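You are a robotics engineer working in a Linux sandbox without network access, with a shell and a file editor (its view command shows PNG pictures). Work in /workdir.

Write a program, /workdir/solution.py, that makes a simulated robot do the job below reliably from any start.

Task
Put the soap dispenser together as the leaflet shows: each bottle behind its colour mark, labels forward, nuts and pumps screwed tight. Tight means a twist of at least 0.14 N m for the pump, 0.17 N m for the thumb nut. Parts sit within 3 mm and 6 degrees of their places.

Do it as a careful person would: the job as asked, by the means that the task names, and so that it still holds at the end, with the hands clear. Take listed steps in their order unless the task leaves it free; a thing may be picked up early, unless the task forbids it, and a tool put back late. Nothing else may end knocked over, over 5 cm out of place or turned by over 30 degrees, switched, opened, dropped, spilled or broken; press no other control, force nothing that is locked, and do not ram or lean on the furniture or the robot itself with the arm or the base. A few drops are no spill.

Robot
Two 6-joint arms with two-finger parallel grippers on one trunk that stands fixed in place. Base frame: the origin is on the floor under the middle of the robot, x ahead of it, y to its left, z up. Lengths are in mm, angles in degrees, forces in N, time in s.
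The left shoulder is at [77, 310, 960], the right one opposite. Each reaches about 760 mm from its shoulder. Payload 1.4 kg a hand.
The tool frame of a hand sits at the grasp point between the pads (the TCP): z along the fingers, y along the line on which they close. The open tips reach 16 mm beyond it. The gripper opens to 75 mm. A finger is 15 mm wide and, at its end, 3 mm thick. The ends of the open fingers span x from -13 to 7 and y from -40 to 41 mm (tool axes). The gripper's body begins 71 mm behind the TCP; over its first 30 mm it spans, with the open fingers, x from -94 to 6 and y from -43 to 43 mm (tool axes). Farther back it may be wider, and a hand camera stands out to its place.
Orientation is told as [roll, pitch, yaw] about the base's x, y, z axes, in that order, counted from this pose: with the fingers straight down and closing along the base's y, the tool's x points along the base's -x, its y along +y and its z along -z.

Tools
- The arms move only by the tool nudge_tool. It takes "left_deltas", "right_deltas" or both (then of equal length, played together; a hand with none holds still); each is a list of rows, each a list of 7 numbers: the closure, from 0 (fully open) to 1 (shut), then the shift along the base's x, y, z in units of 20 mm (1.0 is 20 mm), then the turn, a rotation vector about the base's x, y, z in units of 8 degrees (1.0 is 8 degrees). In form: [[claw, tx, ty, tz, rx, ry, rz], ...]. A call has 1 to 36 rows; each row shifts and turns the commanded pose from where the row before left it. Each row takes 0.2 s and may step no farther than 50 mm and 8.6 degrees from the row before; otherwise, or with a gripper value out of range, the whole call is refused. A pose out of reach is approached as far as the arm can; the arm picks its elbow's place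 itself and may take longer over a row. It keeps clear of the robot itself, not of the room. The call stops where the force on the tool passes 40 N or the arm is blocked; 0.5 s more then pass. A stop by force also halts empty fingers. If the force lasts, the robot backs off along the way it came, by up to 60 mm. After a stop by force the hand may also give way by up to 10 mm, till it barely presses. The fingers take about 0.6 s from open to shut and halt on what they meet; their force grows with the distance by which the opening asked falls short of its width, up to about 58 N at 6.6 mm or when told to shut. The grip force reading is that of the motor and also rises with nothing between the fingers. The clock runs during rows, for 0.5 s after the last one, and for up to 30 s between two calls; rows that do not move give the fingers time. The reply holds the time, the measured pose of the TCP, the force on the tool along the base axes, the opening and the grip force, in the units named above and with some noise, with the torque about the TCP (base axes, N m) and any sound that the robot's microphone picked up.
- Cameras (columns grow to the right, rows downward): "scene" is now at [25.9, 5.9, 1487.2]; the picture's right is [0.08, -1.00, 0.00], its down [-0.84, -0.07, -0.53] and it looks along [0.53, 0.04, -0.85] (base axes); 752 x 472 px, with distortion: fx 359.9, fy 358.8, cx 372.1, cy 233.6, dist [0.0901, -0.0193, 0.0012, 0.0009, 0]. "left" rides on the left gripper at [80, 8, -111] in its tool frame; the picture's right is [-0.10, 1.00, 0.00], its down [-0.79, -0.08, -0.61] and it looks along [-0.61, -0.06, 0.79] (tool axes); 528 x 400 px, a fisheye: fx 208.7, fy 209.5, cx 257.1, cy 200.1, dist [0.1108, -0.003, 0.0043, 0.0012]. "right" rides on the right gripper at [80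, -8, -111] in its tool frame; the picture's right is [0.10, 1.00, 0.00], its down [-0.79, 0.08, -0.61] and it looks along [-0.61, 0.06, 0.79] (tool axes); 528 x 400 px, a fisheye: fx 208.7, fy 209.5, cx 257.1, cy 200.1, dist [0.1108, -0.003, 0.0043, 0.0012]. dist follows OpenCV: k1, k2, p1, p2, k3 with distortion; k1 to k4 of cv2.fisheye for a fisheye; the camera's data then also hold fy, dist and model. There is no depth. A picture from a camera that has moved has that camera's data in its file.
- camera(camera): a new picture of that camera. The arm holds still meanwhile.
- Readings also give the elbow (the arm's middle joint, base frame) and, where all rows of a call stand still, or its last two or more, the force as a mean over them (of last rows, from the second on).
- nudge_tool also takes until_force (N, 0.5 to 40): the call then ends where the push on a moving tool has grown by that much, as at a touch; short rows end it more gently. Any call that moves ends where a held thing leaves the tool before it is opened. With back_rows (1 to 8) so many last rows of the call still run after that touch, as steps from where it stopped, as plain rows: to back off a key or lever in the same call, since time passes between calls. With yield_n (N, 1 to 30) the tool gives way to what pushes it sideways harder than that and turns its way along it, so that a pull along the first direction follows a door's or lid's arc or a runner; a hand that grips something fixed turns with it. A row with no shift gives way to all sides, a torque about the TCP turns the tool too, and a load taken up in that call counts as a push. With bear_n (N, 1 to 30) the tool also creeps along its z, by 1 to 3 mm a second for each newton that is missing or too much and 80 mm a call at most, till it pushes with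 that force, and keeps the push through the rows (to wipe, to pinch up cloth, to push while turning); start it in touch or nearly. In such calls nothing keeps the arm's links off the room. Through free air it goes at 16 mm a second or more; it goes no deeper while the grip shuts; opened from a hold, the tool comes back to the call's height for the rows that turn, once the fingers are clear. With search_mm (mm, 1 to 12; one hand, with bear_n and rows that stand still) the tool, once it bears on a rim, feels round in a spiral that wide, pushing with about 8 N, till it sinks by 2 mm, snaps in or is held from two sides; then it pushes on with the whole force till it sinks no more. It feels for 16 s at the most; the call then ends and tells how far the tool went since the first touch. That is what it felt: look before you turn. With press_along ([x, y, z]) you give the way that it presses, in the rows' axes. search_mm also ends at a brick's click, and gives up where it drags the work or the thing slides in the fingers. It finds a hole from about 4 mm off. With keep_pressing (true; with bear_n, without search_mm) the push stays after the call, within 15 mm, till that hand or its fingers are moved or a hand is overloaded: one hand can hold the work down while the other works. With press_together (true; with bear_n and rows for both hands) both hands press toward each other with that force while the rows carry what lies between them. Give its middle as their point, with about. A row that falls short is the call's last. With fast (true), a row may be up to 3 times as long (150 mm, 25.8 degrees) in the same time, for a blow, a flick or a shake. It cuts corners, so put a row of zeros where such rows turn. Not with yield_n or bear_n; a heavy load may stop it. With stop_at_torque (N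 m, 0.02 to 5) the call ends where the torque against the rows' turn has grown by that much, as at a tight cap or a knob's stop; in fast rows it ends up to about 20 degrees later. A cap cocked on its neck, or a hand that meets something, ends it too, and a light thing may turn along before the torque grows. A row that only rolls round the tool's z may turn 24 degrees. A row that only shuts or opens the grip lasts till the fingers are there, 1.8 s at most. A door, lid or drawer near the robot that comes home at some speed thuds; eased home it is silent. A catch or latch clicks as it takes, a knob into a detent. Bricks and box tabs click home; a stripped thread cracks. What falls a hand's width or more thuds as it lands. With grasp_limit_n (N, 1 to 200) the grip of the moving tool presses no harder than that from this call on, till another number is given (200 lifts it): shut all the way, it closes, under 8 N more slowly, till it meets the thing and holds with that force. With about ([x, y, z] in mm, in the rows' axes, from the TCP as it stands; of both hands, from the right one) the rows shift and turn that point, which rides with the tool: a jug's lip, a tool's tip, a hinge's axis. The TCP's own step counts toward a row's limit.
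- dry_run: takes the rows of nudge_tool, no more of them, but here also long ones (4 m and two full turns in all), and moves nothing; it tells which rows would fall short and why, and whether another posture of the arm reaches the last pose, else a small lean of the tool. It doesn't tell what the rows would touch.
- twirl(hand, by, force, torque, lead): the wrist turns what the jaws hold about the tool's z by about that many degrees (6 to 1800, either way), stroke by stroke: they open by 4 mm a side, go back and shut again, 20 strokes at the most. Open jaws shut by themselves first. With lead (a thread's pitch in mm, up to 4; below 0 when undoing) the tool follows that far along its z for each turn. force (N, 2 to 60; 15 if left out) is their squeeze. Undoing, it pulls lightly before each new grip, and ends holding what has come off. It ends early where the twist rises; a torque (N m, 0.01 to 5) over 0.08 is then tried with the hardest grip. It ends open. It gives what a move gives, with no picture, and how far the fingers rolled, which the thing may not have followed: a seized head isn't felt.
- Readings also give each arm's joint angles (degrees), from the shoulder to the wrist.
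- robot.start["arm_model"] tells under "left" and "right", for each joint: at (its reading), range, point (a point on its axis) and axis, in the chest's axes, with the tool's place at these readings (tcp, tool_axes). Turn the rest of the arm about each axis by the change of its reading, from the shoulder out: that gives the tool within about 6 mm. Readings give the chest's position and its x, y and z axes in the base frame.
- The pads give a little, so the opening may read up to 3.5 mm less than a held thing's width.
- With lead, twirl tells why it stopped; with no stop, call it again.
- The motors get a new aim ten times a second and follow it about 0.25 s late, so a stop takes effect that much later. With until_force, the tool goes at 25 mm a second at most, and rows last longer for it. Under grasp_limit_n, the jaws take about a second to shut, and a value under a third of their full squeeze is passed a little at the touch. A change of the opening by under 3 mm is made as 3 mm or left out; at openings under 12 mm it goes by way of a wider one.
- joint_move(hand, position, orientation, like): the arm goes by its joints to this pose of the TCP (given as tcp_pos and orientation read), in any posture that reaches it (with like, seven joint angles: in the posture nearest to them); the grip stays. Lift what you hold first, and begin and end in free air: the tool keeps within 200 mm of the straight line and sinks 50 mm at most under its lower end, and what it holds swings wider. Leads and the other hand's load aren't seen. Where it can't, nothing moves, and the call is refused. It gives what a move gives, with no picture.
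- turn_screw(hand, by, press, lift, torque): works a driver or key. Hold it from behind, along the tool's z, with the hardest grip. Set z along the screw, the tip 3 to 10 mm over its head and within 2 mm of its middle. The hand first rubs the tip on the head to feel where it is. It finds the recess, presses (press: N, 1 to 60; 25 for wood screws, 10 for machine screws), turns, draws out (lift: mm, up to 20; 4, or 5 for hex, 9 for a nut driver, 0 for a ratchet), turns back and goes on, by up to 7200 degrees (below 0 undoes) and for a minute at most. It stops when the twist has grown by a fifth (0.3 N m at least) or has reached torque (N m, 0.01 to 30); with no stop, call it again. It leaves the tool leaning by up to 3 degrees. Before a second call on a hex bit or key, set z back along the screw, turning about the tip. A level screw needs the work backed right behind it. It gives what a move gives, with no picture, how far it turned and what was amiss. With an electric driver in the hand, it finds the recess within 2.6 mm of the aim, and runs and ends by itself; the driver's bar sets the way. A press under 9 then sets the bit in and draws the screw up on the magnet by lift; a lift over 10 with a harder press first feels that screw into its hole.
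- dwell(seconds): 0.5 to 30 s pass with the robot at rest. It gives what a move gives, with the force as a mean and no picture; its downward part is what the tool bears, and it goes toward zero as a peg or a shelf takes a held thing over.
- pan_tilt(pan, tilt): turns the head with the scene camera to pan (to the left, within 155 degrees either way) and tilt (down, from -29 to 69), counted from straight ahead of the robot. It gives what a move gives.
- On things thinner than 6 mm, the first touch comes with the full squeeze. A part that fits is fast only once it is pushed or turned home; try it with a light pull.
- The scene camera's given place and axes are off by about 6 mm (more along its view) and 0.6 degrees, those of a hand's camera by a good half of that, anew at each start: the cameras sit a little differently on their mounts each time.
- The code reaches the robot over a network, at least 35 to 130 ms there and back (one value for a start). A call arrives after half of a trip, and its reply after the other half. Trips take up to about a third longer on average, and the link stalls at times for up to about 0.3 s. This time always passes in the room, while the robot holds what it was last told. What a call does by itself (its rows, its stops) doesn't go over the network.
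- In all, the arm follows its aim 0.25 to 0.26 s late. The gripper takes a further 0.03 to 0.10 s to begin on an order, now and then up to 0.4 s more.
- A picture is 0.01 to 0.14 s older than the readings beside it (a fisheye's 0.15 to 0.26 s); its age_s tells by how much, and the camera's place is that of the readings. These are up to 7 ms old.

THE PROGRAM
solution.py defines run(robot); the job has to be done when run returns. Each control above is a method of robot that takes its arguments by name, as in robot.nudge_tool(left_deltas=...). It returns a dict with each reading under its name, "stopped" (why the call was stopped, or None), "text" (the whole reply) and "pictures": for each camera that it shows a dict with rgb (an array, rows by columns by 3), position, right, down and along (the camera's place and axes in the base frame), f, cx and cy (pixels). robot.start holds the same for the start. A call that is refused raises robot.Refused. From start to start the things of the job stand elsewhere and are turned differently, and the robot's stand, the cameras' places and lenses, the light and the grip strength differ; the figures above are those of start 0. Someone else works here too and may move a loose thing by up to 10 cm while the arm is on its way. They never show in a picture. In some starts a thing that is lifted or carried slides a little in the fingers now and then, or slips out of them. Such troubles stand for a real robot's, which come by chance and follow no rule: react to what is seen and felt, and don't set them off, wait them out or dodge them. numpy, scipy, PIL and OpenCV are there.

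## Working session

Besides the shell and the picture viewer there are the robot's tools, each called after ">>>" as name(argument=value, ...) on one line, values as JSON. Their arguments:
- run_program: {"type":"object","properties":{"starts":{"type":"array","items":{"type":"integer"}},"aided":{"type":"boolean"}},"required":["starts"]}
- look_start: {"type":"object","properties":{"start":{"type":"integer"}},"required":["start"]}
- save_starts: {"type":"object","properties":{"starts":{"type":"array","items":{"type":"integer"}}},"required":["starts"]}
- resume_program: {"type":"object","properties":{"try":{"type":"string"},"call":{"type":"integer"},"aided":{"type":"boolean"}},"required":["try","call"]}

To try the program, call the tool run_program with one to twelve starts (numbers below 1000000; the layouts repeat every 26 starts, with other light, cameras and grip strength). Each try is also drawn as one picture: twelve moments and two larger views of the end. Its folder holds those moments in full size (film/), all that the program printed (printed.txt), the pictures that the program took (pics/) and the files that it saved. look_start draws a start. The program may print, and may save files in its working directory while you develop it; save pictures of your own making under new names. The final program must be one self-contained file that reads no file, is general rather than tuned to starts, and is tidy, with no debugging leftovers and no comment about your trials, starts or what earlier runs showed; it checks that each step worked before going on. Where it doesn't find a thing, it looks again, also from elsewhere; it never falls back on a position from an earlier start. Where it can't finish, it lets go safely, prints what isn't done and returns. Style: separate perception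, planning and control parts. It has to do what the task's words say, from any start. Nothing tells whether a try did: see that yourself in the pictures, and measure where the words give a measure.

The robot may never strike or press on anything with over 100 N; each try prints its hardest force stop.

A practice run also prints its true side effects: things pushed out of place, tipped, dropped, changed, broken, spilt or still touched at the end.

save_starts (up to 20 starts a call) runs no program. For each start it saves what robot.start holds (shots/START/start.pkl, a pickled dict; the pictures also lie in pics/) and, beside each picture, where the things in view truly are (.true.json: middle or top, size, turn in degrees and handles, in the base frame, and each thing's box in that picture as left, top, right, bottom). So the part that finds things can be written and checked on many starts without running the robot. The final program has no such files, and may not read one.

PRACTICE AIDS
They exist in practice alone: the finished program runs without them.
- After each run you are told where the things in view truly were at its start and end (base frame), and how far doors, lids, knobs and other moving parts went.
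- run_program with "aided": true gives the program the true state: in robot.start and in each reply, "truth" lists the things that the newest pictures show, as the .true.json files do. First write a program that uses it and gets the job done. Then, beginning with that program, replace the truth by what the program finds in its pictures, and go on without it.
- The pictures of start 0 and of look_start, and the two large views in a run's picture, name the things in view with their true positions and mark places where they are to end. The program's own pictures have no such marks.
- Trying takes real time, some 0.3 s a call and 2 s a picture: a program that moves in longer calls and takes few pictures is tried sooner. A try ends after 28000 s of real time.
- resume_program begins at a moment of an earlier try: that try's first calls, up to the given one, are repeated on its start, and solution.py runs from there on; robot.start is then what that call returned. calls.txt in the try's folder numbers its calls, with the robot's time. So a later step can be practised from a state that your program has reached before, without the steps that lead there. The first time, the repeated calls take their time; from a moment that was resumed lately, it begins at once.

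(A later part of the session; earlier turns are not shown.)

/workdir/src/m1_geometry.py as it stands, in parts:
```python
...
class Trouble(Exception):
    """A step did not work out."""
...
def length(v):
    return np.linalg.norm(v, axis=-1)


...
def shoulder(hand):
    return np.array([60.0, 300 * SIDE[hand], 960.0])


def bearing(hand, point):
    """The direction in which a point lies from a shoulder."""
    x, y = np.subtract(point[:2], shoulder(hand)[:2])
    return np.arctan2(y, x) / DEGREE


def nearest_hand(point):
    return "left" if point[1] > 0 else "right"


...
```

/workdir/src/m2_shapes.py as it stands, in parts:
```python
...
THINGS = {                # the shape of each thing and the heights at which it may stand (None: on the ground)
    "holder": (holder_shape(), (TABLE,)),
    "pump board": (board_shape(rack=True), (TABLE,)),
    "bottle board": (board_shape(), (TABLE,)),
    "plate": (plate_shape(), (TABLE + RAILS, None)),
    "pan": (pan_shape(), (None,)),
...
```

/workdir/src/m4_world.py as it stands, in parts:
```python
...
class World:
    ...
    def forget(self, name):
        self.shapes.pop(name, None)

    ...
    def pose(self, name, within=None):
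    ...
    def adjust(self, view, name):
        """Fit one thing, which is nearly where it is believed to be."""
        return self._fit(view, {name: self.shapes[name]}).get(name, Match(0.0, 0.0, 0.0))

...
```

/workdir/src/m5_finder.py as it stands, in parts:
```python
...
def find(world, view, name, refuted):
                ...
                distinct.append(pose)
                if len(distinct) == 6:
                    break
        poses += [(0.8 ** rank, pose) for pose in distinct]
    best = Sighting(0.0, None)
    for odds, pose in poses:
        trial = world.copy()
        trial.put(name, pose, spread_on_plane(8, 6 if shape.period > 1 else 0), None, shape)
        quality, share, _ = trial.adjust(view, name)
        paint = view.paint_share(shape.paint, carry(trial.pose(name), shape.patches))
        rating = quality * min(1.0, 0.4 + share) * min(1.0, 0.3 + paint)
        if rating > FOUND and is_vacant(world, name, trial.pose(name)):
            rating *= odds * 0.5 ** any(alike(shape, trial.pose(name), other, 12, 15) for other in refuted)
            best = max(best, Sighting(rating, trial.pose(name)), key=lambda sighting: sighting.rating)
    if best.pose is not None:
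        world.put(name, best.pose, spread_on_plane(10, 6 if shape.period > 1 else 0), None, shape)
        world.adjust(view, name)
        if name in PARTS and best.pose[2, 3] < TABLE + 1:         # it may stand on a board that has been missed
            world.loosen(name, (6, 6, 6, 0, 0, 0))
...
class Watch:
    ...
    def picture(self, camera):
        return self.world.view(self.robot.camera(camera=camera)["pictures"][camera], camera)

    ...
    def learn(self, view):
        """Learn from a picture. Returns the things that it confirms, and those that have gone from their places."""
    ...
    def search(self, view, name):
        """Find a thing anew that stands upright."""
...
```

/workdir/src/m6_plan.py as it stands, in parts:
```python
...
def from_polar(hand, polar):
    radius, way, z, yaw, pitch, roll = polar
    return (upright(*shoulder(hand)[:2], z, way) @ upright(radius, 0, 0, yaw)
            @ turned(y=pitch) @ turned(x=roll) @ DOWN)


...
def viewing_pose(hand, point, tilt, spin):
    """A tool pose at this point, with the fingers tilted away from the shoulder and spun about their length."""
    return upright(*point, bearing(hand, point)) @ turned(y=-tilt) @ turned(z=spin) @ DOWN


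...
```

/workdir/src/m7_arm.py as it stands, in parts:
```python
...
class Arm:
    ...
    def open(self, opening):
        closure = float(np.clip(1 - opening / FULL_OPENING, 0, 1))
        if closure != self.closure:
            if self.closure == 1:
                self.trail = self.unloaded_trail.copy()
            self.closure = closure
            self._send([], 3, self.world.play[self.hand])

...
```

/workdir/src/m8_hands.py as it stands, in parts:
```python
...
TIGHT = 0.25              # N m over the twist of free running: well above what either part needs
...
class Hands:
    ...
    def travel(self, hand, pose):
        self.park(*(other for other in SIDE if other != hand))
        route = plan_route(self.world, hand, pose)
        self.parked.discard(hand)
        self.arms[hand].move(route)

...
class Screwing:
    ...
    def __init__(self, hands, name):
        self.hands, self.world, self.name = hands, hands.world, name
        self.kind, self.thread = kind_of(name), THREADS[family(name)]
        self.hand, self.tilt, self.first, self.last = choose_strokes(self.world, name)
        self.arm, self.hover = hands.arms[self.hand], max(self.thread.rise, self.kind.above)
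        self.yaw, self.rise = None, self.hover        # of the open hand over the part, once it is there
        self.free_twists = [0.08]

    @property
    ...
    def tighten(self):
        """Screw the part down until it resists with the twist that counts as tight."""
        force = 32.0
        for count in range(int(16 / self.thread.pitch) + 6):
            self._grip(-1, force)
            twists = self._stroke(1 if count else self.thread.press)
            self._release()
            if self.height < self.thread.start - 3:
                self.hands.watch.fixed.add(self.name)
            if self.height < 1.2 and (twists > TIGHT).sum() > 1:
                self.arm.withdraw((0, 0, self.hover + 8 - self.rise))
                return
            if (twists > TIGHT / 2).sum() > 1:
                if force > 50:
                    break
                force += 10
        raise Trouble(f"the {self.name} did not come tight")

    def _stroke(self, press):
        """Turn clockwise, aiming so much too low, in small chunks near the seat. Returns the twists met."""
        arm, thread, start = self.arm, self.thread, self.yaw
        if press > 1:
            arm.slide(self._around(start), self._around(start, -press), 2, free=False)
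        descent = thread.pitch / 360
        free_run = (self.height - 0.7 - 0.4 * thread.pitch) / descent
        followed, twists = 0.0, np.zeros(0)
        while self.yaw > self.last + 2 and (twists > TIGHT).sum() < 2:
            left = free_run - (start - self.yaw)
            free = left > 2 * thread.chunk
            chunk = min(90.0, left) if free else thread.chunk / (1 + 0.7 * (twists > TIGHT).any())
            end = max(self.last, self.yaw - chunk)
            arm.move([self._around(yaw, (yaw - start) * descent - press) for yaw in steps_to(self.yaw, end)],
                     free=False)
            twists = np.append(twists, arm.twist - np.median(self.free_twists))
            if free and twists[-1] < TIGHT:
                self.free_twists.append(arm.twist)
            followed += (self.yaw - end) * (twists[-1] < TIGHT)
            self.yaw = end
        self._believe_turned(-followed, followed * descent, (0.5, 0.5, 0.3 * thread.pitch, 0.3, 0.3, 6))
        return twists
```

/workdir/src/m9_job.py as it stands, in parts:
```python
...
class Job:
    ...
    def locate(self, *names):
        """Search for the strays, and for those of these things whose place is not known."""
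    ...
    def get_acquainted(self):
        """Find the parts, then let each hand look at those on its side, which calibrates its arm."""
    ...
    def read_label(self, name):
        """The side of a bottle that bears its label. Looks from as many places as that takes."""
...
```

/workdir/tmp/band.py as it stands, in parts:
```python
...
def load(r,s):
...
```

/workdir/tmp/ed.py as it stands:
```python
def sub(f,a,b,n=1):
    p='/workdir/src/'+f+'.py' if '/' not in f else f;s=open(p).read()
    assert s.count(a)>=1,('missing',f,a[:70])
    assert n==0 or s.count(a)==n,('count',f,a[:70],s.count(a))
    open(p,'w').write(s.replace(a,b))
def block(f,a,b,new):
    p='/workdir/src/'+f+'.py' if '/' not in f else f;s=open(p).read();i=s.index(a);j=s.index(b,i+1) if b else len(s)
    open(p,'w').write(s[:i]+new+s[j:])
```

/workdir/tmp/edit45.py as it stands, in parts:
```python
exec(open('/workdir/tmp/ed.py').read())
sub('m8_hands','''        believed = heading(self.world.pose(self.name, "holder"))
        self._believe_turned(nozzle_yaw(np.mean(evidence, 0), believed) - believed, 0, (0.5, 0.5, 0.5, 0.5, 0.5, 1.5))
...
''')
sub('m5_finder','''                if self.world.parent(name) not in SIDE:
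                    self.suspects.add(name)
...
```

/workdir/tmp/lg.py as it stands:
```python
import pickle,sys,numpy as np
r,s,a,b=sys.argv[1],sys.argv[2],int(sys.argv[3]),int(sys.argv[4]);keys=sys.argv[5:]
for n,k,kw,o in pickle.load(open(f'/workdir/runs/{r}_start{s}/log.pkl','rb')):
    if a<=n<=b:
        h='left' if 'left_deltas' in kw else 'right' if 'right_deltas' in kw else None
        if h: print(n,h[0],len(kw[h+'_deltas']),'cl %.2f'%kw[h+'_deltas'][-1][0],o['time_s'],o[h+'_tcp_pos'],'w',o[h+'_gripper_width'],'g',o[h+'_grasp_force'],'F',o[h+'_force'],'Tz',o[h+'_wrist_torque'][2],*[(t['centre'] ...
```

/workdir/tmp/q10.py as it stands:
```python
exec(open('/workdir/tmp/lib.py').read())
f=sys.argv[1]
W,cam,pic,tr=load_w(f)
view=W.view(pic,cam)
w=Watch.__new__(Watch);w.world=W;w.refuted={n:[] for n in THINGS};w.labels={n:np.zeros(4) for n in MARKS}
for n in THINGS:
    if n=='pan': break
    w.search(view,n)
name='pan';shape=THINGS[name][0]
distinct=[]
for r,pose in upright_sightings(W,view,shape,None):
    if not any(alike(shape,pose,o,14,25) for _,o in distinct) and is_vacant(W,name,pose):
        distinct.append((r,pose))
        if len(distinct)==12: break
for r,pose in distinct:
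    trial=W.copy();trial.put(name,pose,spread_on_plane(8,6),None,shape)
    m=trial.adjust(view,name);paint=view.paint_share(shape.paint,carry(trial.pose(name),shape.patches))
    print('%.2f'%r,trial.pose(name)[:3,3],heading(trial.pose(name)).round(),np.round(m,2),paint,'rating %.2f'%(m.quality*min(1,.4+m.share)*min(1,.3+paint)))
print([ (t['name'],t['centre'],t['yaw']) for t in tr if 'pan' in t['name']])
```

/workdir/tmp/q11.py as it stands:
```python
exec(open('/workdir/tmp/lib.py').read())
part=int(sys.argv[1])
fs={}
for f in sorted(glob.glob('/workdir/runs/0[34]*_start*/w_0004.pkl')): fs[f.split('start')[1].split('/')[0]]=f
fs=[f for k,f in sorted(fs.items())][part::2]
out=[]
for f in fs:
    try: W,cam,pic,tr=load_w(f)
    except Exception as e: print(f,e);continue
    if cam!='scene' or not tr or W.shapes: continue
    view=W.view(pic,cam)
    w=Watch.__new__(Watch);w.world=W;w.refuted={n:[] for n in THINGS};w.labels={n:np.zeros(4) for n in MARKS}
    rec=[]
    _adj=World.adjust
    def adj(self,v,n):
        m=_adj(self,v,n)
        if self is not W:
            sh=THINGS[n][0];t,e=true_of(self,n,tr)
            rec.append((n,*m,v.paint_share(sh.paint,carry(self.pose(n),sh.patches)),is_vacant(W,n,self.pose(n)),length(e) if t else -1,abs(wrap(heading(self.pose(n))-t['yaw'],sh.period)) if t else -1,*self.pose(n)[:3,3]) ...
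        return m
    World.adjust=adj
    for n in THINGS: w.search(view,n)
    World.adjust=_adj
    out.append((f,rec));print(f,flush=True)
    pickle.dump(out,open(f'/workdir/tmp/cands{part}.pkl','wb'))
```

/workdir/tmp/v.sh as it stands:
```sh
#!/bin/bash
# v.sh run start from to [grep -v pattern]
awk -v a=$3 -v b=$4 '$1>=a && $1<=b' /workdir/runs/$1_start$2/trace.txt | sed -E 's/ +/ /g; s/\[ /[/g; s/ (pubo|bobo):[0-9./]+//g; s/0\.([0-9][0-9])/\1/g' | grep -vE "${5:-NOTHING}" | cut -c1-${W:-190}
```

```bash
cd /workdir && W=170 tmp/v.sh 043 124 163 310 'see|  ho|settle|slide|opening|shut_on|travel|line_up' | cut -c1-170; python3 tmp/lg.py 043 124 274 283 | cut -c1-200
```

```text
 165 416 put_down right first nut
 167 421 first nut on right T(-296.6 -131.0 57 y70 t1) err(-1.0 -0.2 0.8 y-0 l2) grip [-1.8 -0.1 19.1 -119.3 120.3 -16.1] 
 168 425 let_go right first nut
 175 441 first nut on None T(-297.7 -129.1 16 y68 t0) err(-0.1 1.1 0.4 y-0 l0) 
 175 441 first nut on None T(-297.7 -129.1 16 y68 t0) err(-0.1 1.2 0.4 y-0 l0) 
 175 441 plan first nut right w 24.0 tilt 0.0 at take 18 at place 0.0 rating -11 cost 0.0 0s
 175 441 take first nut
 175 441 grip first nut
 177 450 first nut on None T(-297.7 -129.1 16 y68 t0) err(-0.3 1.2 0.9 y-0 l0) 
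 179 454 first nut on None T(-297.7 -129.1 16 y68 t0) err(-0.5 1.1 1.1 y-0 l0) 
 181 458 lift right first nut
 185 463 first nut on right T(-297.9 -127.1 54 y69 t1) err(-0.7 0.9 0.5 y0 l1) grip [-1.6 -0.1 19. -127.2 127.2 -0.4] 
 185 463 bring right first nut
 187 469 first nut on right T(-109.9 23.4 142 y96 t0) err(0.0 -0.6 1.1 y-0 l1) grip [-1.7 -0.1 19.1 -127.2 127.2 -1. ] 
 187 469 feed right first nut
 192 481 first nut on right T(-108.8 22.5 127 y96 t1) err(0.3 -1.0 0.8 y-0 l0) grip [-1.7 -0. 18.9 -127. 127. -1.3] 
 194 485 first nut on right T(-107.8 22.5 120 y97 t0) err(-0.0 -0.5 1.3 y-0 l1) grip [-1.7 0.1 18.8 -126.9 126.8 -1.9] 
 194 485 leave_on_thread right first nut -1 60.0
 195 489 let_go right first nut holder
 199 494 first nut on holder T(-107.8 22.5 120 y38 t0) err(-0.4 -0.3 0.9 y0 l0) 
 199 494 tighten first nut left 0
 205 518 first nut on holder T(-107.8 22.5 120 y38 t0) err(-0.6 -0.4 1.3 y0 l0) 
 207 521 first nut on holder T(-107.8 22.5 120 y38 t0) err(-0.6 -0.2 1.7 y0 l0) 
 212 536 stroke left to 0.0 of 240.0 twists [-01, -02, 0.0] free 07 h 6.54
 215 539 first nut on holder T(-107.8 22.5 120 y162 t0) err(0.1 -1.1 0.9 y0 l0) 
 220 560 stroke left to 0.0 of 240.0 twists [01, 01, -03] free 07 h 5.7
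 223 563 first nut on holder T(-107.8 22.5 119 y-78 t0) err(0.1 -1.2 1.2 y0 l0) 
 228 584 stroke left to 0.0 of 240.0 twists [0.0, 02, 01] free 08 h 5.05
 231 587 first nut on holder T(-107.8 22.5 118 y38 t0) err(0.2 -1.2 1.6 y-0 l0) 
 236 608 stroke left to 0.0 of 240.0 twists [-02, -02, -01] free 07 h 4.4
 239 611 first nut on holder T(-107.8 22.5 118 y161 t0) err(0.2 -1.3 0.9 y-0 l0) 
 244 632 stroke left to 0.0 of 240.0 twists [02, -01, -01] free 07 h 3.77
 247 634 first nut on holder T(-107.8 22.5 117 y-79 t0) err(0.2 -1.4 1.3 y-0 l0) 
 252 656 stroke left to 0.0 of 240.0 twists [01, 0.0, -03] free 07 h 3.12
 255 658 first nut on holder T(-107.8 22.5 116 y37 t0) err(0.1 -1.3 1.7 y-0 l0) 
 260 679 stroke left to 0.0 of 240.0 twists [0.0, 02, -02] free 07 h 2.51
 263 682 first nut on holder T(-107.8 22.5 116 y170 t0) err(0.1 -1.3 1.0 y-0 l0) 
 268 703 stroke left to 0.0 of 240.0 twists [02, 0.0, -04] free 07 h 1.87
 271 706 first nut on holder T(-107.8 22.5 115 y-66 t0) err(0.1 -1.4 1.4 y-0 l0) 
 276 726 stroke left to 0.0 of 240.0 twists [03, -02, 28] free 07 h 1.4
 279 729 first nut on holder T(-107.8 22.5 114 y84 t0) err(0.0 -1.4 1.9 y-0 l0) 
 282 744 STOP nudge_tool stopped in row 15 (left hand): the held thing left the tool; the commanded pose is now the measured one
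 282 744 TROUBLE in _stroke the left arm was stopped: stopped in row 15 (left hand): the held thing left the tool; the commanded pose is now the measured one
 282 744 clear
 288 758 first nut on holder T(-107.8 22.5 114 y72 t0) err(0.0 -1.4 1.9 y-0 l0) 
 288 758 first nut on holder T(-107.8 22.5 114 y72 t0) err(0.0 -1.3 1.8 y-0 l0) 
 288 758 tighten first nut left 0
 292 772 first nut on holder T(-107.8 22.5 114 y72 t0) err(-0.0 -1.0 1.7 y-0 l0) 
 294 775 first nut on holder T(-107.8 22.5 114 y72 t0) err(0.0 -0.8 1.6 y-0 l0) 
 299 785 stroke left to 193.41 of 240.0 twists [-04, 37, 0.3] free 08 h 1.06
 302 787 first nut on holder T(-107.8 21.5 114 y71 t0) err(0.1 0.4 1.5 y-0 l0) 
 303 790 == done screw the first nut on T(-107.8 21.5 114 y71 t0) err(0.1 0.4 0.5 y-0 l0) | holder T(371.0 83.0 798 y86 t0) err(-6.1 0.0 0.0 y-0 l0)
 303 790 == screw the second nut on
 303 790 plan second nut left w 24.0 tilt 30.0 at take 30.0 at place 30.0 rating -4.5 cost 0.0 1s
 303 790 take second nut
 303 790 grip second nut
 305 797 second nut on None T(-288.5 -3.1 16 y-175 t0) err(-0.5 -0.5 0.5 y0 l0) 
 308 802 second nut on None T(-288.5 -3.1 16 y-175 t0) err(-0.4 -0.5 0.5 y0 l0) 
 310 807 lift left second nut
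274 l 15 cl 1.00 719.9 [335.5, -36.8, 871.8] w 23.7 g 28.7 F [-3.3, 3.7, 0.6] Tz 0.1
275 l 15 cl 1.00 723.5 [335.3, -39.6, 873.5] w 23.7 g 29.3 F [1.9, -4.5, 0.6] Tz 0.05
276 l 11 cl 1.00 726.2 [333.5, -38.8, 875.6] w 22.2 g 27.7 F [-0.1, -4.1, -0.1] Tz 0.35
277 l 4 cl 1.00 727.6 [332.7, -39.8, 875.0] w 22.2 g 27.0 F [-0.1, -0.5, -0.9] Tz 0.03
278 l 3 cl 0.44 729.0 [331.8, -40.2, 874.9] w 42.2 g 0.0 F [-1.4, 1.9, -1.0] Tz -0.05
280 l 36 cl 0.44 737.9 [335.4, -38.7, 877.5] w 42.2 g 0.0 F [4.5, -2.9, -0.6] Tz -0.03
281 l 3 cl 1.00 739.9 [334.6, -38.5, 877.4] w 23.7 g 28.8 F [2.5, -1.9, 0.1] Tz -0.06
282 l 15 cl 1.00 743.6 [350.2, -43.9, 874.8] w 0.0 g 45.2 F [-0.5, 1.9, 0.3] Tz 0.0
283 l 4 cl 1.00 745.0 [352.5, -44.1, 875.3] w 0.0 g 45.6 F [-1.3, 3.0, -0.3] Tz 0.04
```

```bash
cd /workdir && cat > tmp/q14.py <<'E'
import re,glob,numpy as np
fin={'nut':[],'pump':[]}
for f in sorted(glob.glob('/workdir/runs/04[0-3]_*/trace.txt')+glob.glob('/workdir/runs/03[5-9]_*/trace.txt')):
    L=open(f).read().split('\n');kind=None
    for i,l in enumerate(L):
        m=re.search(r'tighten \w+ (nut|pump)',l)
        if m: kind=m[1]
        m=re.search(r'stroke \w+ to (\S+) of \S+ twists (\[.*\]) free \S+ h (\S+)',l)
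        if m:
            tw=np.array(eval(m[2]));h=float(m[3])
            nxt=next((re.search(r'on holder T\(\S+ \S+ (\d+) .*err\(\S+ \S+ (\S+) ',x) for x in L[i:i+8] if 'on holder T' in x),None)
            if not nxt: continue
            z,e=int(nxt[1]),float(nxt[2]);seated=z<=(114 if kind=='nut' else 102)
            if (tw>.25).sum()>1:
                fin[kind].append(h)
                if not seated or h>1: print(f[14:26],l[:5],kind,'h',h,'z',z,'e',e,tw)
            elif (tw>.125).sum()>1 and not seated and h>1: print('   half',f[14:26],l[:5],kind,'h',h,'z',z,tw)
for k,v in fin.items(): print(k,len(v),np.percentile(v,[0,5,25,50,75,95,100]).round(2))
E
python3 tmp/q14.py
```

```text
041_start82/  537  pump h 0.19 z 103 e -0.3 [-0.01 -0.04 -0.02  0.    0.03 -0.03  0.01  0.    0.02  0.08  0.21  0.86
  0.75]
043_start124  299  nut h 1.06 z 114 e 1.5 [-0.04  0.37  0.3 ]
nut 69 [-0.65 -0.4  -0.12  0.05  0.15  0.43  1.06]
pump 121 [-0.44 -0.23 -0.03  0.1   0.25  0.35  0.4 ]
```

```bash
cd /workdir && cat > tmp/edit46.py <<'E'
exec(open('/workdir/tmp/ed.py').read())
sub('m8_hands','''        self.free_twists = [0.08]
''','''        self.free_twists, self.recent_twists = [0.08], [0.0]
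''')
sub('m8_hands','if self.height < 1.2 and','if self.height < 2.5 and')
sub('m8_hands','''            free = left > 2 * thread.chunk
''','''            free = left > 2 * thread.chunk and max(self.recent_twists) < TIGHT / 2
''')
sub('m8_hands','''            if free and twists[-1] < TIGHT:
''','''            self.recent_twists = [*self.recent_twists[-3:], twists[-1]]
            if free and twists[-1] < TIGHT:
''')
E
python3 tmp/edit46.py; cat > tmp/q15.py <<'E'
import pickle,numpy as np,glob
R=[x for f in glob.glob('/workdir/tmp/cands*.pkl') for x in pickle.load(open(f,'rb'))]
print(len(R))
forms={'old':lambda q,s,w,p:q*min(1,.4+s)*min(1,.3+p),
 'a':lambda q,s,w,p:(q+w)/2*min(1,.4+s)*min(1,.3+p),
 'b':lambda q,s,w,p:(2*q+w)/3*s**.5*min(1,.3+p),
 'c':lambda q,s,w,p:(2*q+w)/3*min(1,.2+s)*min(1,.3+p)}
for k,F in forms.items():
    out={}
    for f,rec in R:
        for n in dict.fromkeys(r[0] for r in rec):
            rs=[r for r in rec if r[0]==n and r[5] and r[6]>=0]
            if not rs: continue
            lim=25 if 'board' not in n else 50
            good=[F(*r[1:5]) for r in rs if r[6]<lim and r[7]<10 or (n.endswith('pump') and r[6]<lim)];bad=[F(*r[1:5]) for r in rs if r[6]>lim]
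            out.setdefault(n.split()[-1],[]).append((max(good+[0]),max(bad+[0])))
    print(k,' | '.join('%s %.2f %.2f %.2f'%(n,min(g for g,b in v),max(b for g,b in v),min(g-b for g,b in v)) for n,v in out.items()))
E
python3 tmp/q15.py; ps aux | grep q11 | head -3
```

```text
8
old holder 0.65 0.49 0.22 | board 0.64 0.64 0.08 | plate 0.86 0.66 0.21 | pan 0.86 0.86 -0.00 | pump 0.62 0.58 0.12 | bottle 0.64 0.59 0.12 | nut 0.76 0.45 0.31
a holder 0.63 0.48 0.21 | board 0.63 0.56 0.13 | plate 0.86 0.64 0.23 | pan 0.84 0.82 0.03 | pump 0.60 0.53 0.13 | bottle 0.61 0.56 0.13 | nut 0.75 0.42 0.35
b holder 0.63 0.48 0.21 | board 0.58 0.57 0.12 | plate 0.84 0.63 0.24 | pan 0.85 0.69 0.17 | pump 0.60 0.55 0.11 | bottle 0.62 0.56 0.13 | nut 0.75 0.42 0.34
c holder 0.63 0.48 0.21 | board 0.63 0.57 0.13 | plate 0.86 0.64 0.22 | pan 0.85 0.73 0.12 | pump 0.61 0.55 0.13 | bottle 0.62 0.57 0.13 | nut 0.75 0.42 0.34
agent    19414  0.0  0.0   4320  2600 ?        S    03:28   0:00 grep q11
```

```bash
cd /workdir && python3 - <<'E'
exec(open('/workdir/tmp/ed.py').read())
sub('m5_finder','''        quality, share, _ = trial.adjust(view, name)
''','''        quality, share, weakest = trial.adjust(view, name)
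''')
sub('m5_finder','rating = quality * min(1.0, 0.4 + share) * min(1.0, 0.3 + paint)','rating = (2 * quality + weakest) / 3 * share ** 0.5 * min(1.0, 0.3 + paint)')
E
sed -i 's/^fs=\[f for k,f in sorted(fs.items())\]\[part::2\]/fs=[f for k,f in sorted(fs.items())][16+part::2]/; s/cands{part}/candsb{part}/' tmp/q11.py
(OMP_NUM_THREADS=1 timeout 570 python3 tmp/q11.py 0 > tmp/q11_0.txt 2>&1 &) ; OMP_NUM_THREADS=1 timeout 570 python3 tmp/q11.py 1 > tmp/q11_1.txt 2>&1; cat tmp/q11_?.txt | wc -l; python3 tmp/q15.py
```

```text
34
42
old holder 0.65 0.52 0.17 | board 0.60 0.64 0.02 | plate 0.86 0.81 0.06 | pan 0.77 0.86 -0.08 | pump 0.62 0.62 0.09 | bottle 0.63 0.63 0.02 | nut 0.75 0.56 0.20
a holder 0.63 0.51 0.18 | board 0.59 0.63 0.06 | plate 0.86 0.78 0.09 | pan 0.73 0.86 -0.05 | pump 0.60 0.59 0.07 | bottle 0.61 0.61 0.02 | nut 0.74 0.54 0.21
b holder 0.63 0.51 0.17 | board 0.51 0.57 -0.00 | plate 0.81 0.64 0.19 | pan 0.71 0.74 0.09 | pump 0.60 0.60 0.06 | bottle 0.62 0.59 0.03 | nut 0.74 0.55 0.21
c holder 0.63 0.51 0.17 | board 0.55 0.57 0.04 | plate 0.86 0.66 0.20 | pan 0.75 0.74 0.11 | pump 0.61 0.60 0.08 | bottle 0.62 0.62 0.02 | nut 0.74 0.55 0.21
```

```bash
cd /workdir && python3 - <<'E'
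exec(open('/workdir/tmp/ed.py').read())
sub('m5_finder','* share ** 0.5 * min(1.0, 0.3 + paint)','* min(1.0, 0.2 + share) * min(1.0, 0.3 + paint)')
import pickle,numpy as np,glob
np.set_printoptions(suppress=True,precision=2,linewidth=200)
R=[x for f in glob.glob('/workdir/tmp/cands*.pkl') for x in pickle.load(open(f,'rb'))]
F=lambda q,s,w,p:(2*q+w)/3*min(1,.2+s)*min(1,.3+p)
for f,rec in R:
    for n in dict.fromkeys(r[0] for r in rec):
        rs=[r for r in rec if r[0]==n and r[5] and r[6]>=0]
        lim=25 if 'board' not in n else 50
        good=[r for r in rs if r[6]<lim and (r[7]<10 or n.endswith('pump'))];bad=[r for r in rs if r[6]>lim]
        if good and bad:
            g,b=(max(v,key=lambda r:F(*r[1:5])) for v in (good,bad))
            if F(*g[1:5])-F(*b[1:5])<.1: print(f[14:26],n,np.array(g[1:]),np.array(b[1:]))
E
awk 'length>120' src/m*.py; python3 tmp/unused.py; OMP_NUM_THREADS=1 python3 tmp/fake.py 102 106 2>&1 | tail -12
```

```text
043_start120 bottle board [  0.62   0.78   0.6    0.67   1.     7.65   0.93 370.77 430.06 740.  ] [   0.58    1.      0.35    1.      1.    877.85    2.92  542.15 -424.6   740.  ]
039_start43/ third pump [   0.7     0.96    0.62    1.      1.      7.66   14.98  565.38 -126.75  821.  ] [  0.61   1.     0.54   0.75   1.   459.97  78.08 428.59 310.99 821.  ]
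034_start56/ white bottle [  0.63   1.     0.61   0.88   1.     2.4    0.2  509.76 436.84 749.  ] [   0.53    0.94    0.5     0.75    1.    547.58   15.7   425.8  -104.75  749.  ]
044_start125 bottle board [  0.62   0.71   0.6    0.75   1.     8.73   0.05 335.87 359.21 740.  ] [  0.55   1.     0.48   1.     1.   466.68  86.22 674.17  50.01 740.  ]
039_start29/ white bottle [  0.65   0.96   0.6    1.     1.     9.97   3.68 456.22 499.68 749.  ] [  0.63   0.92   0.58   1.     1.   565.61   2.7  366.95 -50.39 749.  ]
039_start39/ third pump [  0.69   0.96   0.66   1.     1.     6.42  17.51 508.55 -68.62 821.  ] [  0.62   1.     0.56   1.     1.   422.38  91.01 386.77 339.89 821.  ]
039_start47/ bottle board [  0.61   0.71   0.59   0.75   1.    10.39   0.63 329.6  352.74 740.  ] [  0.52   1.     0.45   1.     1.   469.3   85.42 669.55  41.15 740.  ]
034_start55/ white bottle [  0.68   0.96   0.64   1.     1.    18.56   3.82 448.89 494.93 749.  ] [  0.58   0.92   0.55   1.     1.   576.83  15.15 314.49 -50.38 749.  ]
040_start65/ third pump [  0.69   0.96   0.6    1.     1.     8.54  15.96 505.72 -67.7  821.  ] [  0.6    1.     0.54   0.88   1.   422.47  89.73 387.   340.02 821.  ]
undefined set()
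The dispenser is put together.
102 sim 1755 pics 157 cpu 13 room 2.7 hoho:l0>0[0,0|19,25] grbo:l0>0[0,0|20,25] whbo:l16>16[-2,0|19,21] orbo:l40>40[-6,0|19,15] plpl:r15>15[-2,0|25,20] finu:r0>0[0,0|25,22] (r0 240) senu:r40>40[-6,0|25,18] (l0 240) fipu:r40>40[-6,0|14,25] (l10 230) sepu:r30>30[-5,0|13,25] (l10 230) thpu:r30>30[-5,0|13,25] (l10 230) papa:l20>23[-3,-15|24,4]
The dispenser is put together.
106 sim 1812 pics 161 cpu 14 room 2.7 hoho:l0>0[0,0|19,25] grbo:l0>0[0,0|20,25] whbo:l16>16[-2,0|19,25] orbo:l16>16[-2,0|19,25] plpl:l15>15[-2,0|25,20] finu:l30>30[-4,0|23,25] (l0 240) senu:r0>0[0,0|20,24] (l0 240) fipu:l45>45[-8,0|13,18] (l10 230) sepu:r20>20[-4,0|13,19] (l10 230) thpu:r20>20[-4,0|13,22] (l10 230) papa:l0>16[0,-12|25,5]
```

```bash
cd /workdir && cat > tmp/q16.py <<'E'
import re,glob,collections
n=0;unseen=collections.Counter()
for f in sorted(glob.glob('/workdir/runs/04*/trace.txt')+glob.glob('/workdir/runs/03*/trace.txt')):
    txt=open(f).read()
    if '== done find the parts' not in txt: continue
    n+=1;gone={};ok=set();bad=[];found=set()
    for l in txt.split('== done find the parts')[0].split('\n'):
        m=re.search(r'search (.*?) T\(.*err\((\S+) (\S+)',l)
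        if m and max(abs(float(m[2])),abs(float(m[3])))>30: bad.append(m[1])
        if re.search(r'see [lr] ',l):
            for g,name,q,s,w in re.findall(r'(!?)(\w+):([\d.]+)/([\d.]+)/([\d.]+)',l):
                if g: gone[name]=(q,s,w)
                elif (float(q)+float(w))/2>.47 and float(s)>.15: ok.add(name)
    for k in 'holder plate pan fipu sepu thpu orbo grbo whbo finu senu'.split(): unseen[k]+=k not in ok
    if bad or set(gone)-ok: print(f[14:27],'bad',bad,'gone',{k:v for k,v in gone.items() if k not in ok})
print(n,unseen)
E
python3 tmp/q16.py
```

```text
035_start54/t bad ['pan'] gone {'pan': ('0.05', '1.00', '0.03')}
040_start68/t bad ['bottle board'] gone {'bobo': ('0.28', '0.67', '0.12')}
041_start79/t bad ['pan'] gone {'pan': ('0.11', '1.00', '0.01')}
041_start82/t bad ['pan'] gone {'pan': ('0.02', '1.00', '0.02')}
042_start108/ bad ['pan'] gone {'pan': ('0.06', '1.00', '0.03')}
043_start124/ bad ['pan'] gone {'pan': ('0.09', '1.00', '0.02')}
88 Counter({'pan': 5, 'sepu': 1, 'thpu': 1, 'senu': 1, 'holder': 0, 'plate': 0, 'fipu': 0, 'orbo': 0, 'grbo': 0, 'whbo': 0, 'finu': 0})
```

```bash
cd /workdir && python3 - <<'E'
exec(open('/workdir/tmp/ed.py').read())
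block('m9_job','    def get_acquainted(self):','    def read_label(','''    def get_acquainted(self):
        """Find the parts, then let each hand look at those on its side. That checks them, and calibrates the arm."""
        world, watch = self.world, self.watch
        self.locate("holder")
        places, seen, missed = [world.pose(name)[:3, 3] for name in world.shapes], set(), set()
        for hand in ("right", "left"):
            middle = np.mean([place for place in places if nearest_hand(place) == hand] or places, 0)
            radius = np.clip(length(middle[:2] - shoulder(hand)[:2]) - 50, 280, 390)
            point, good = from_polar(hand, (radius, bearing(hand, middle), 950, 0, 0, 0))[:3, 3], 0
            for spin in (-45, 45, 0, -80, 80):
                if good < 2:
                    self.hands.travel(hand, viewing_pose(hand, point, 10, spin))
                    confirmed, gone = watch.learn(watch.picture(hand))
                    seen, missed, good = seen.union(confirmed), missed.union(gone), good + (len(confirmed) > 1)
            if good < 2:
                raise Trouble(f"the {hand} camera does not show the parts")
        for name in missed - seen:
            watch.refuted[name].append(world.pose(name))
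            world.forget(name)
        with contextlib.suppress(Trouble):
            self.locate(*THINGS)

''')
E
awk 'length>120' src/m*.py; grep -n "\.see(" src/m*.py | grep -v "^\S*\s*\(self\.\)\?\(hands\.\)\?watch\.see"; sed -n '/def see/,/def search(/p' src/m5_finder.py; for s in 035_start54 041_start79 041_start82 042_start108; do ls runs/$s/w_0004.pkl; grep -m3 "search pan" runs/$s/trace.txt; done
```

```text
    def see(self, hand, *expected):
        """Look with a hand's camera. The expected things must not have gone. Returns the things confirmed."""
        view, held = self.picture(hand), self.world.held(hand)
        if held:
            follow_slide(self.world, view, held)
        confirmed, gone = self.learn(view)
        for name in expected:
            if name in gone:
                if self.world.parent(name) not in SIDE:
                    self.refute(name)
                raise Trouble(f"the {name} is not where it was")
        return confirmed

    def refute(self, name):
        """Have the next survey search for a thing anew, and rather in another place."""
        self.suspects.add(name)
        self.refuted[name].append(self.world.pose(name))

    def search(self, view, name):
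runs/035_start54/w_0004.pkl
   4    13 search pan T(-335.7 97.0 17 y-3 t0) err(162.6 -305.2 -8.5 y-38 l0)
runs/041_start79/w_0004.pkl
   4     9 search pan T(-121.2 195.1 17 y124 t0) err(-42.4 -448.3 -8.5 y-22 l0)
runs/041_start82/w_0004.pkl
   4    17 search pan T(258.1 91.3 17 y132 t0) err(-349.2 206.6 -8.5 y35 l0)
runs/042_start108/w_0004.pkl
   4    13 search pan T(258.1 91.3 17 y132 t0) err(-354.8 209.4 -8.5 y35 l0)
 831  1979 search pan T(239.7 11.4 17 y132 t0) err(-1.1 -0.6 0.5 y-0 l0)
```

```bash
cd /workdir && grep -n "see(" src/m*.py | grep -E "=|len\(|if " ; python3 - <<'E'
exec(open('/workdir/tmp/ed.py').read())
sub('m5_finder','''The expected things must not have gone. Returns the things confirmed."""''','''The expected things must not have gone."""''')
sub('m5_finder','''        confirmed, gone = self.learn(view)
        for name in expected:''','''        gone = self.learn(view)[1]
        for name in expected:''')
sub('m5_finder','''is not where it was")
        return confirmed
''','''is not where it was")
''')
E
sed -i "s/'rating %.2f'%(m.quality\*min(1,.4+m.share)/'rating %.2f'%((2*m.quality+m.weakest)\/3*min(1,.2+m.share)/; s/len(distinct)==12/len(distinct)==6/" tmp/q10.py
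(for s in 035_start54 041_start79; do OMP_NUM_THREADS=1 python3 tmp/q10.py runs/$s/w_0004.pkl; done > tmp/qa.txt 2>&1 &); for s in 041_start82 042_start108; do OMP_NUM_THREADS=1 python3 tmp/q10.py runs/$s/w_0004.pkl; done; sleep 3; cat tmp/qa.txt
```

```text
0.84 [333.96 309.21 749.  ] 55.0 [0.86 1.   0.86] 1.0 rating 0.86
0.81 [209.64 134.47 740.  ] 90.0 [0.85 0.6  0.02] 1.0 rating 0.46
0.71 [440.65 567.   740.  ] -0.0 [0.69 1.   0.42] 1.0 rating 0.60
0.68 [527.73 565.75 740.  ] -2.0 [0.69 1.   0.17] 1.0 rating 0.52
0.67 [211.15 -73.69 740.  ] 91.0 [0.87 0.61 0.83] 0.9 rating 0.69
0.66 [209.88  93.75 740.  ] 90.0 [0.82 0.58 0.01] 1.0 rating 0.43
[('drip pan', [341.0, 308.0, 757.0], -125.0)]
0.87 [342.78 312.4  749.  ] 55.0 [0.86 1.   0.85] 1.0 rating 0.85
0.75 [217.16 -74.39 740.  ] 87.0 [0.78 0.65 0.59] 1.0 rating 0.60
0.72 [218.74 132.07 740.  ] 90.0 [0.82 0.66 0.43] 1.0 rating 0.59
0.72 [220.29 -82.31 740.  ] 91.0 [0.86 0.68 0.79] 1.0 rating 0.73
0.70 [449.95 568.05 740.  ] -0.0 [0.73 1.   0.47] 1.0 rating 0.65
0.68 [219.26  27.06 740.  ] 91.0 [0.76 0.66 0.23] 1.0 rating 0.50
[('drip pan', [341.0, 308.0, 757.0], -125.0)]
0.84 [210.28 118.19 740.  ] 90.0 [0.85 0.6  0.02] 1.0 rating 0.46
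0.75 [333.99 442.6  749.  ] 128.0 [0.86 1.   0.77] 0.6 rating 0.75
0.75 [211.62 -60.1  740.  ] 91.0 [0.82 0.6  0.22] 0.9 rating 0.49
0.70 [440.93 608.57 740.  ] 0.0 [0.73 1.   0.41] 1.0 rating 0.62
0.68 [517.42 607.94 740.  ] 178.0 [0.7  1.   0.14] 1.0 rating 0.52
0.68 [ 212.2 -117.9  740. ] 91.0 [0.81 0.63 0.01] 0.6 rating 0.40
[('drip pan', [341.0, 449.0, 757.0], -52.0)]
0.86 [356.26 355.78 749.  ] 112.0 [0.83 1.   0.82] 1.0 rating 0.82
0.79 [222.44 125.45 740.  ] 90.0 [0.82 0.69 0.5 ] 1.0 rating 0.63
0.73 [360.14 343.61 749.  ] 112.0 [0.74 1.   0.56] 0.9 rating 0.68
0.72 [224.32 -73.56 740.  ] 91.0 [0.84 0.7  0.69] 0.8 rating 0.71
0.70 [222.77  76.82 740.  ] 91.0 [0.73 0.68 0.15] 1.0 rating 0.47
0.69 [453.95 622.3  740.  ] 0.0 [0.66 1.   0.35] 1.0 rating 0.56
[('drip pan', [351.0, 350.0, 757.0], 112.0)]
```

```bash
cd /workdir && cat src/m1_geometry.py; sed -n 256,400p src/m6_plan.py
```

```text
"""Put the soap dispenser together.

The file has four parts: geometry, perception, control and planning. Lengths are in mm, angles
in degrees, and a pose is a 4 x 4 matrix.

Perception matches outline models of the parts to the pictures. One Kalman filter holds the
parts' poses together with the errors of both arms and all three cameras, so every picture also
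calibrates the robot. Control moves the soft arms with their joint friction allowed for. Planning
picks grasps and places within reach, goes through the leaflet's steps and checks each of them.
"""
import contextlib
import copy
import itertools
from collections import namedtuple

import cv2
import numpy as np


class Trouble(Exception):
    """A step did not work out."""


# ==================================================================================================
# Geometry
# ==================================================================================================

AXES = np.eye(3)
DEGREE = np.pi / 180


def rotation(vector):
    return cv2.Rodrigues(np.asarray(vector, float) * DEGREE)[0]


def turn_vector(R):
    return cv2.Rodrigues(np.ascontiguousarray(R[:3, :3]))[0].ravel() / DEGREE


def frame(R=AXES, t=(0, 0, 0)):
    T = np.eye(4)
    T[:3, :3], T[:3, 3] = R, t
    return T


def moved(x=0.0, y=0.0, z=0.0):
    return frame(t=(x, y, z))


def turned(x=0.0, y=0.0, z=0.0):
    return frame(rotation((x, y, z)))


def upright(x, y, z, yaw=0.0):
    return frame(rotation((0, 0, yaw)), (x, y, z))


def inverse(T):
    return frame(T[:3, :3].T, -T[:3, :3].T @ T[:3, 3])


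def carry(T, points):
    return np.asarray(points, float) @ T[:3, :3].T + T[:3, 3]


def blend(A, B, share):
    """The pose that lies this share of the way from A to B."""
    R = rotation(share * turn_vector(B[:3, :3] @ A[:3, :3].T)) @ A[:3, :3]
    return frame(R, A[:3, 3] + share * (B[:3, 3] - A[:3, 3]))


def about(point, T):
    """A turn made about a point instead of the origin."""
    return moved(*point) @ T @ inverse(moved(*point))


def heading(T):
    return np.arctan2(T[1, 0], T[0, 0]) / DEGREE


def lean(T):
    """The angle between a pose's z axis and the vertical."""
    return np.arccos(min(1.0, abs(T[2, 2]))) / DEGREE


def wrap(angle, period=360.0):
    return (angle + period / 2) % period - period / 2


def length(v):
    return np.linalg.norm(v, axis=-1)


def grid(*axes):
    return np.stack(np.meshgrid(*axes, indexing="ij"), -1).reshape(-1, len(axes)).astype(float)


def eased(count):
    """Shares of a move, one for each row, that start and end gently."""
    t = np.arange(1, count + 1) / count
    return 0.4 * t + 0.6 * t * t * (3 - 2 * t)


# The six joints are: swing, shoulder, elbow, wrist pitch, wrist roll and spin.
SIDE = {"left": 1.0, "right": -1.0}
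LOWEST = np.array([-140.0, -88, 30, -88, -88, -118])
HIGHEST = np.array([140.0, 118, 172, 88, 88, 118])
LINKS = (((0, 0, 0), 2, 0), ((20, 0, 0), 1, 0), ((0, 0, 264), 1, -90),
         ((245, 0, 60), 1, -90), ((0, 0, -74), 0, 0), ((0, 0, 0), 2, 0))
MASSES = ((1, 1.4, (0, 0, 130)), (2, 1.0, (120, 0, 50)), (3, 0.45, (0, 0, -55)), (5, 1.0, (-5, 0, -65)))
DOWN = frame(np.diag([-1.0, 1.0, -1.0]))
TOOL = moved(-44, 0, -166.3) @ DOWN


def shoulder(hand):
    return np.array([60.0, 300 * SIDE[hand], 960.0])


def bearing(hand, point):
    """The direction in which a point lies from a shoulder."""
    x, y = np.subtract(point[:2], shoulder(hand)[:2])
    return np.arctan2(y, x) / DEGREE


def nearest_hand(point):
    return "left" if point[1] > 0 else "right"


def link_frames(hand, joints):
    frames = [moved(*shoulder(hand))]
    for (offset, axis, zero), angle in zip(LINKS, joints):
        frames.append(frames[-1] @ frame(rotation(AXES[axis] * (angle + zero)), offset))
    return frames[1:]


def tool_at(hand, joints):
    return link_frames(hand, joints)[-1] @ TOOL


def joints_at(hand, pose):
    """The joint angles for a tool pose. Out of reach, the elbow's angle falls below its range."""
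    wrist = moved(*-shoulder(hand)) @ pose @ inverse(TOOL)
    swing = np.arctan2(wrist[1, 3], wrist[0, 3]) / DEGREE
    B = turned(z=-swing) @ wrist
    pitch, roll, spin = np.array([np.arctan2(B[0, 2], B[2, 2]), np.arcsin(np.clip(-B[1, 2], -1, 1)),
                                  np.arctan2(B[1, 0], B[1, 1])]) / DEGREE
    x, _, z = B[:3, 3] - (20, 0, 0) + rotation((0, pitch, 0)) @ (0, 0, 74)
    upper, fore = 264.0, np.hypot(245, 60)
    bend = np.arccos(np.clip((x * x + z * z - upper ** 2 - fore ** 2) / (2 * upper * fore), -1, 1))
    lift = (np.arctan2(x, z) - np.arctan2(fore * np.sin(bend), upper + fore * np.cos(bend))) / DEGREE
    elbow = (bend + np.arctan2(60, 245)) / DEGREE
    return np.array([swing, lift, elbow, pitch - lift - elbow + 180, roll, spin])


def joint_axes(frames):
    """A point on each joint's axis, and its direction."""
    return (np.array([T[:3, 3] for T in frames]),
            np.array([T[:3, link[1]] for T, link in zip(frames, LINKS)]))


def weight_torques(frames):
    """The torque (N m) that the arm's own weight puts on each joint."""
    points, axes = joint_axes(frames)
    torques = np.zeros(6)
    for link, mass, middle in MASSES:
        lever = carry(frames[link], middle) - points
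        torques[:link + 1] += (mass * 9.81e-3 * (lever[:, 0] * axes[:, 1] - lever[:, 1] * axes[:, 0]))[:link + 1]
    return torques


def joint_room(joints):
    """How far the joint nearest to an end of its range is from that end."""
    return min((joints - LOWEST).min(), (HIGHEST - joints).min())


def orientation(tool):
    """A tool's roll, pitch and yaw as the robot tells them."""
    R = tool @ DOWN
    return np.array([np.arctan2(R[2, 1], R[2, 2]) / DEGREE, -np.arcsin(R[2, 0]) / DEGREE, heading(R)])


def read_pose(reply, hand):
    roll, pitch, yaw = reply[hand + "_orientation"]
    return moved(*reply[hand + "_tcp_pos"]) @ turned(z=yaw) @ turned(y=pitch) @ turned(x=roll) @ DOWN


            @ turned(y=pitch) @ turned(x=roll) @ DOWN)


def polar_line(a, b, step):
    span = max(length(np.r_[b[0] - a[0], (b[1] - a[1]) * 7, b[2] - a[2]]), 4 * abs(b[3:] - a[3:]).max())
    return [a + (b - a) * share for share in eased(1 + int(span / step))]


def parking_pose(hand):
    return from_polar(hand, (290, 62 * SIDE[hand], 985, 0, -12, 0))


def plan_route(world, hand, goal):
    """Tool poses, one for each row, that lead up from where the hand is, across, and down to the goal."""
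    held, points = world.held(hand), hand_points(world.openings[hand])
    if held:
        points = np.vstack([points, carry(world.pose(held, hand), world.shapes[held].points)])
    solids = world.solids(held)
    ends = [to_polar(hand, world.pose(hand)), to_polar(hand, goal)]
    needed = min(1.5, joint_room(world.joints[hand]) - 1)

    def reachable(polar):
        return joint_room(world.motor_joints(hand, from_polar(hand, polar))) > needed

    def raised(polar, z):
        while polar[2] + 1 < z and reachable(polar + min(10, z - polar[2]) * np.eye(6)[2]):
            polar = polar + min(10, z - polar[2]) * np.eye(6)[2]
        return polar

    def rate(stops):
        line = stops[:1] + [polar for a, b in zip(stops, stops[1:]) for polar in polar_line(a, b, 14)]
        if not all(map(reachable, line[1:-1])):
            return -np.inf
        return clearance(np.vstack([carry(from_polar(hand, polar), points) for polar in line]), solids)

    lowest = max(ends[0][2], ends[1][2])
    levels = [(z, raised(ends[0], z), raised(ends[1], z)) for z in lowest + np.arange(0, max(20, 1030 - lowest), 20)]
    enough = min(GOOD_CLEARANCE, *(rate([end]) for end in levels[-1][1:])) - 2
    if length(goal[:2, 3] - world.pose(hand)[:2, 3]) > 50:
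        levels.sort(key=lambda level: max(0, CRUISE - level[0]))

    def choices():
        for _, a, b in levels:
            yield [a, b]
        chance = np.random.default_rng(0)
        for count in range(600):
            z, a, b = levels[chance.integers(len(levels))]
            if count < 150 or count % 2:
                middles = [a + (b - a) * chance.uniform(0, 1, 6)
                           + chance.uniform((-110, -15, 0, 0, -15, -15), (30, 15, 0, 0, 15, 15))]
            else:         # draw in toward the shoulder with the hand upright, and reach out again last
                middles = [(end + (other - end) * chance.uniform(0, 0.25, 6)) * (1, 1, 1, 1, 0, 0)
                           + chance.uniform((-200, -8, 0, 0, -12, 0), (0, 8, 0, 0, 0, 0))
                           for end, other in ((a, b), (b, a))]
            yield [a, *(np.r_[middle[:2], z, middle[3:]] for middle in middles), b]

    best, stops = -np.inf, None
    for count, choice in enumerate(choices()):
        rating = rate(choice)
        if rating > best + 1:
            best, stops = rating, choice
        if best > max(enough - count / 25, min(3, enough)):
            break
    if best < min(3, enough):
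        raise Trouble(f"there is no clear way for the {hand} arm")
    stops = [ends[0], *stops, ends[1]]
    return [from_polar(hand, polar) for a, b in zip(stops, stops[1:]) if abs(a - b).max() > 0.01
            for polar in polar_line(a, b, 22)]


def viewing_pose(hand, point, tilt, spin):
    """A tool pose at this point, with the fingers tilted away from the shoulder and spun about their length."""
    return upright(*point, bearing(hand, point)) @ turned(y=-tilt) @ turned(z=spin) @ DOWN


def choose_view(watch, hand, place, worth):
    """The tool pose near a place whose view is worth most. It stays on the near side of the farthest part."""
    world = watch.world
    farthest = max(pose[0, 3] for _, pose in world.solids())
    points = grid(place[0] + np.arange(-160, 81, 60), place[1] + np.arange(-140, 141, 70), [880, 940])
    tools = [viewing_pose(hand, point, tilt, spin) for point in points[points[:, 0] < farthest]
             for tilt in (0, 20) for spin in (0, -50, 50, -100, 100)]
    tools = [tool for tool in tools if joint_room(joints_at(hand, tool)) > 10]
    worths = np.array([worth(watch.imagine(hand, tool)) for tool in tools])
    for i in np.argsort(-worths, kind="stable"):
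        if worths[i] > 0 and clearance(carry(tools[i], hand_points(FULL_OPENING)), world.solids()) > 22:
            return tools[i]
    return None


def spots(places, points):
    """Where points of the holder would lie for each of many places (x, y, yaw)."""
    cos, sin = np.cos(places[:, 2:] * DEGREE), np.sin(places[:, 2:] * DEGREE)
    x, y = np.transpose(points)
    return np.stack([places[:, :1] + cos * x - sin * y, places[:, 1:2] + sin * x + cos * y], -1)


def reach_margin(places):
    """By how much each place of the holder is within reach of both arms.

    The left arm has to turn upright over the necks and studs. The right arm has to reach them with
    its hand tilted, and it holds the plate best where that points at its shoulder.
    """
    row = spots(places, grid([-POST, -PITCH, 0, PITCH, POST], [ROW]))
    rays = row - shoulder("right")[:2]
    left, right = length(row - shoulder("left")[:2]), length(rays)
    askew = abs(wrap(np.arctan2(rays[:, 2, 1], rays[:, 2, 0]) / DEGREE - places[:, 2], 180))
    return np.min([560 - right[:, 1:4].max(1), 590 - right.max(1), 595 - askew - right[:, 2],
                   450 - left[:, 1:4].max(1), 490 - left.max(1), left.min(1) - 220], 0)


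def choose_holder_place(world):
    """The nearest pose of the holder that both arms reach well, on the free table between the boards."""
    pose = world.pose("holder")
    here = np.array([*pose[:2, 3], heading(pose)])
    rim = np.vstack([grid(np.linspace(-1, 1, 9), [-1, 1]), grid([-1, 1], [-0.5, 0, 0.5])]) * BASE[:2]
    others = [name for name in world.shapes if name != "holder" and world.parent(name) is None]

    def gaps(places):
        points = np.pad(spots(places, rim).reshape(-1, 2), ((0, 0), (0, 1)))
        each = [world.shapes[name].gap(carry(inverse(world.pose(name)), points) * (1, 1, 0) + (0, 0, 4))
                for name in others]
        return np.min(each, 0).reshape(len(places), -1).min(1)

    places = here + grid(np.arange(-200, 101, 10), np.arange(-140, 141, 10), np.arange(-90, 91, 6))
    effort = length(places[:, :2] - here[:2]) + 2 * abs(places[:, 2] - here[2])
    ratings = np.minimum(reach_margin(places), 15) - 0.03 * effort
    ratings[work_area(world)(spots(places, rim)).max(1) > 15] = -np.inf
    tight = min(8, gaps(here[None])[0] - 2)
    for some in np.array_split(places[np.argsort(-ratings)[:np.isfinite(ratings).sum()]], 200):
        free = gaps(some) > 12
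        for share in (0.2, 0.4, 0.6, 0.8):
            free &= gaps(here + (some - here) * share) > tight
        if free.any():
            x, y, yaw = some[free.argmax()]
            return upright(x, y, TABLE, yaw)
    return pose
```

```bash
cd /workdir && cat src/m*.py > solution.py && python3 -c "
import ast;ast.parse(open('solution.py').read())" && awk 'length>120' solution.py; python3 tmp/unused.py; grep -nE "open\(|pickle|truth|start ?[0-9]|TODO|debug" solution.py | grep -v "arm.open\|\].open\|def open"; md5sum solution.py; cp solution.py tmp/final_a.py; ls runs/044_start102 | grep -v "^[ow]_"; head -5 runs/044_start102/calls.txt
```

```text
undefined set()
ccbc4f207cc60646910d075762130d08  solution.py
calls.txt
ck_0000.pkl
ck_0013.pkl
ck_0029.pkl
ck_0072.pkl
film
film.png
log.pkl
pics
printed.txt
solution.py
trace.txt
1 3.6 s nudge_tool
2 7.6 s nudge_tool
3 8.8 s pan_tilt
4 8.8 s camera
5 45.0 s nudge_tool
```

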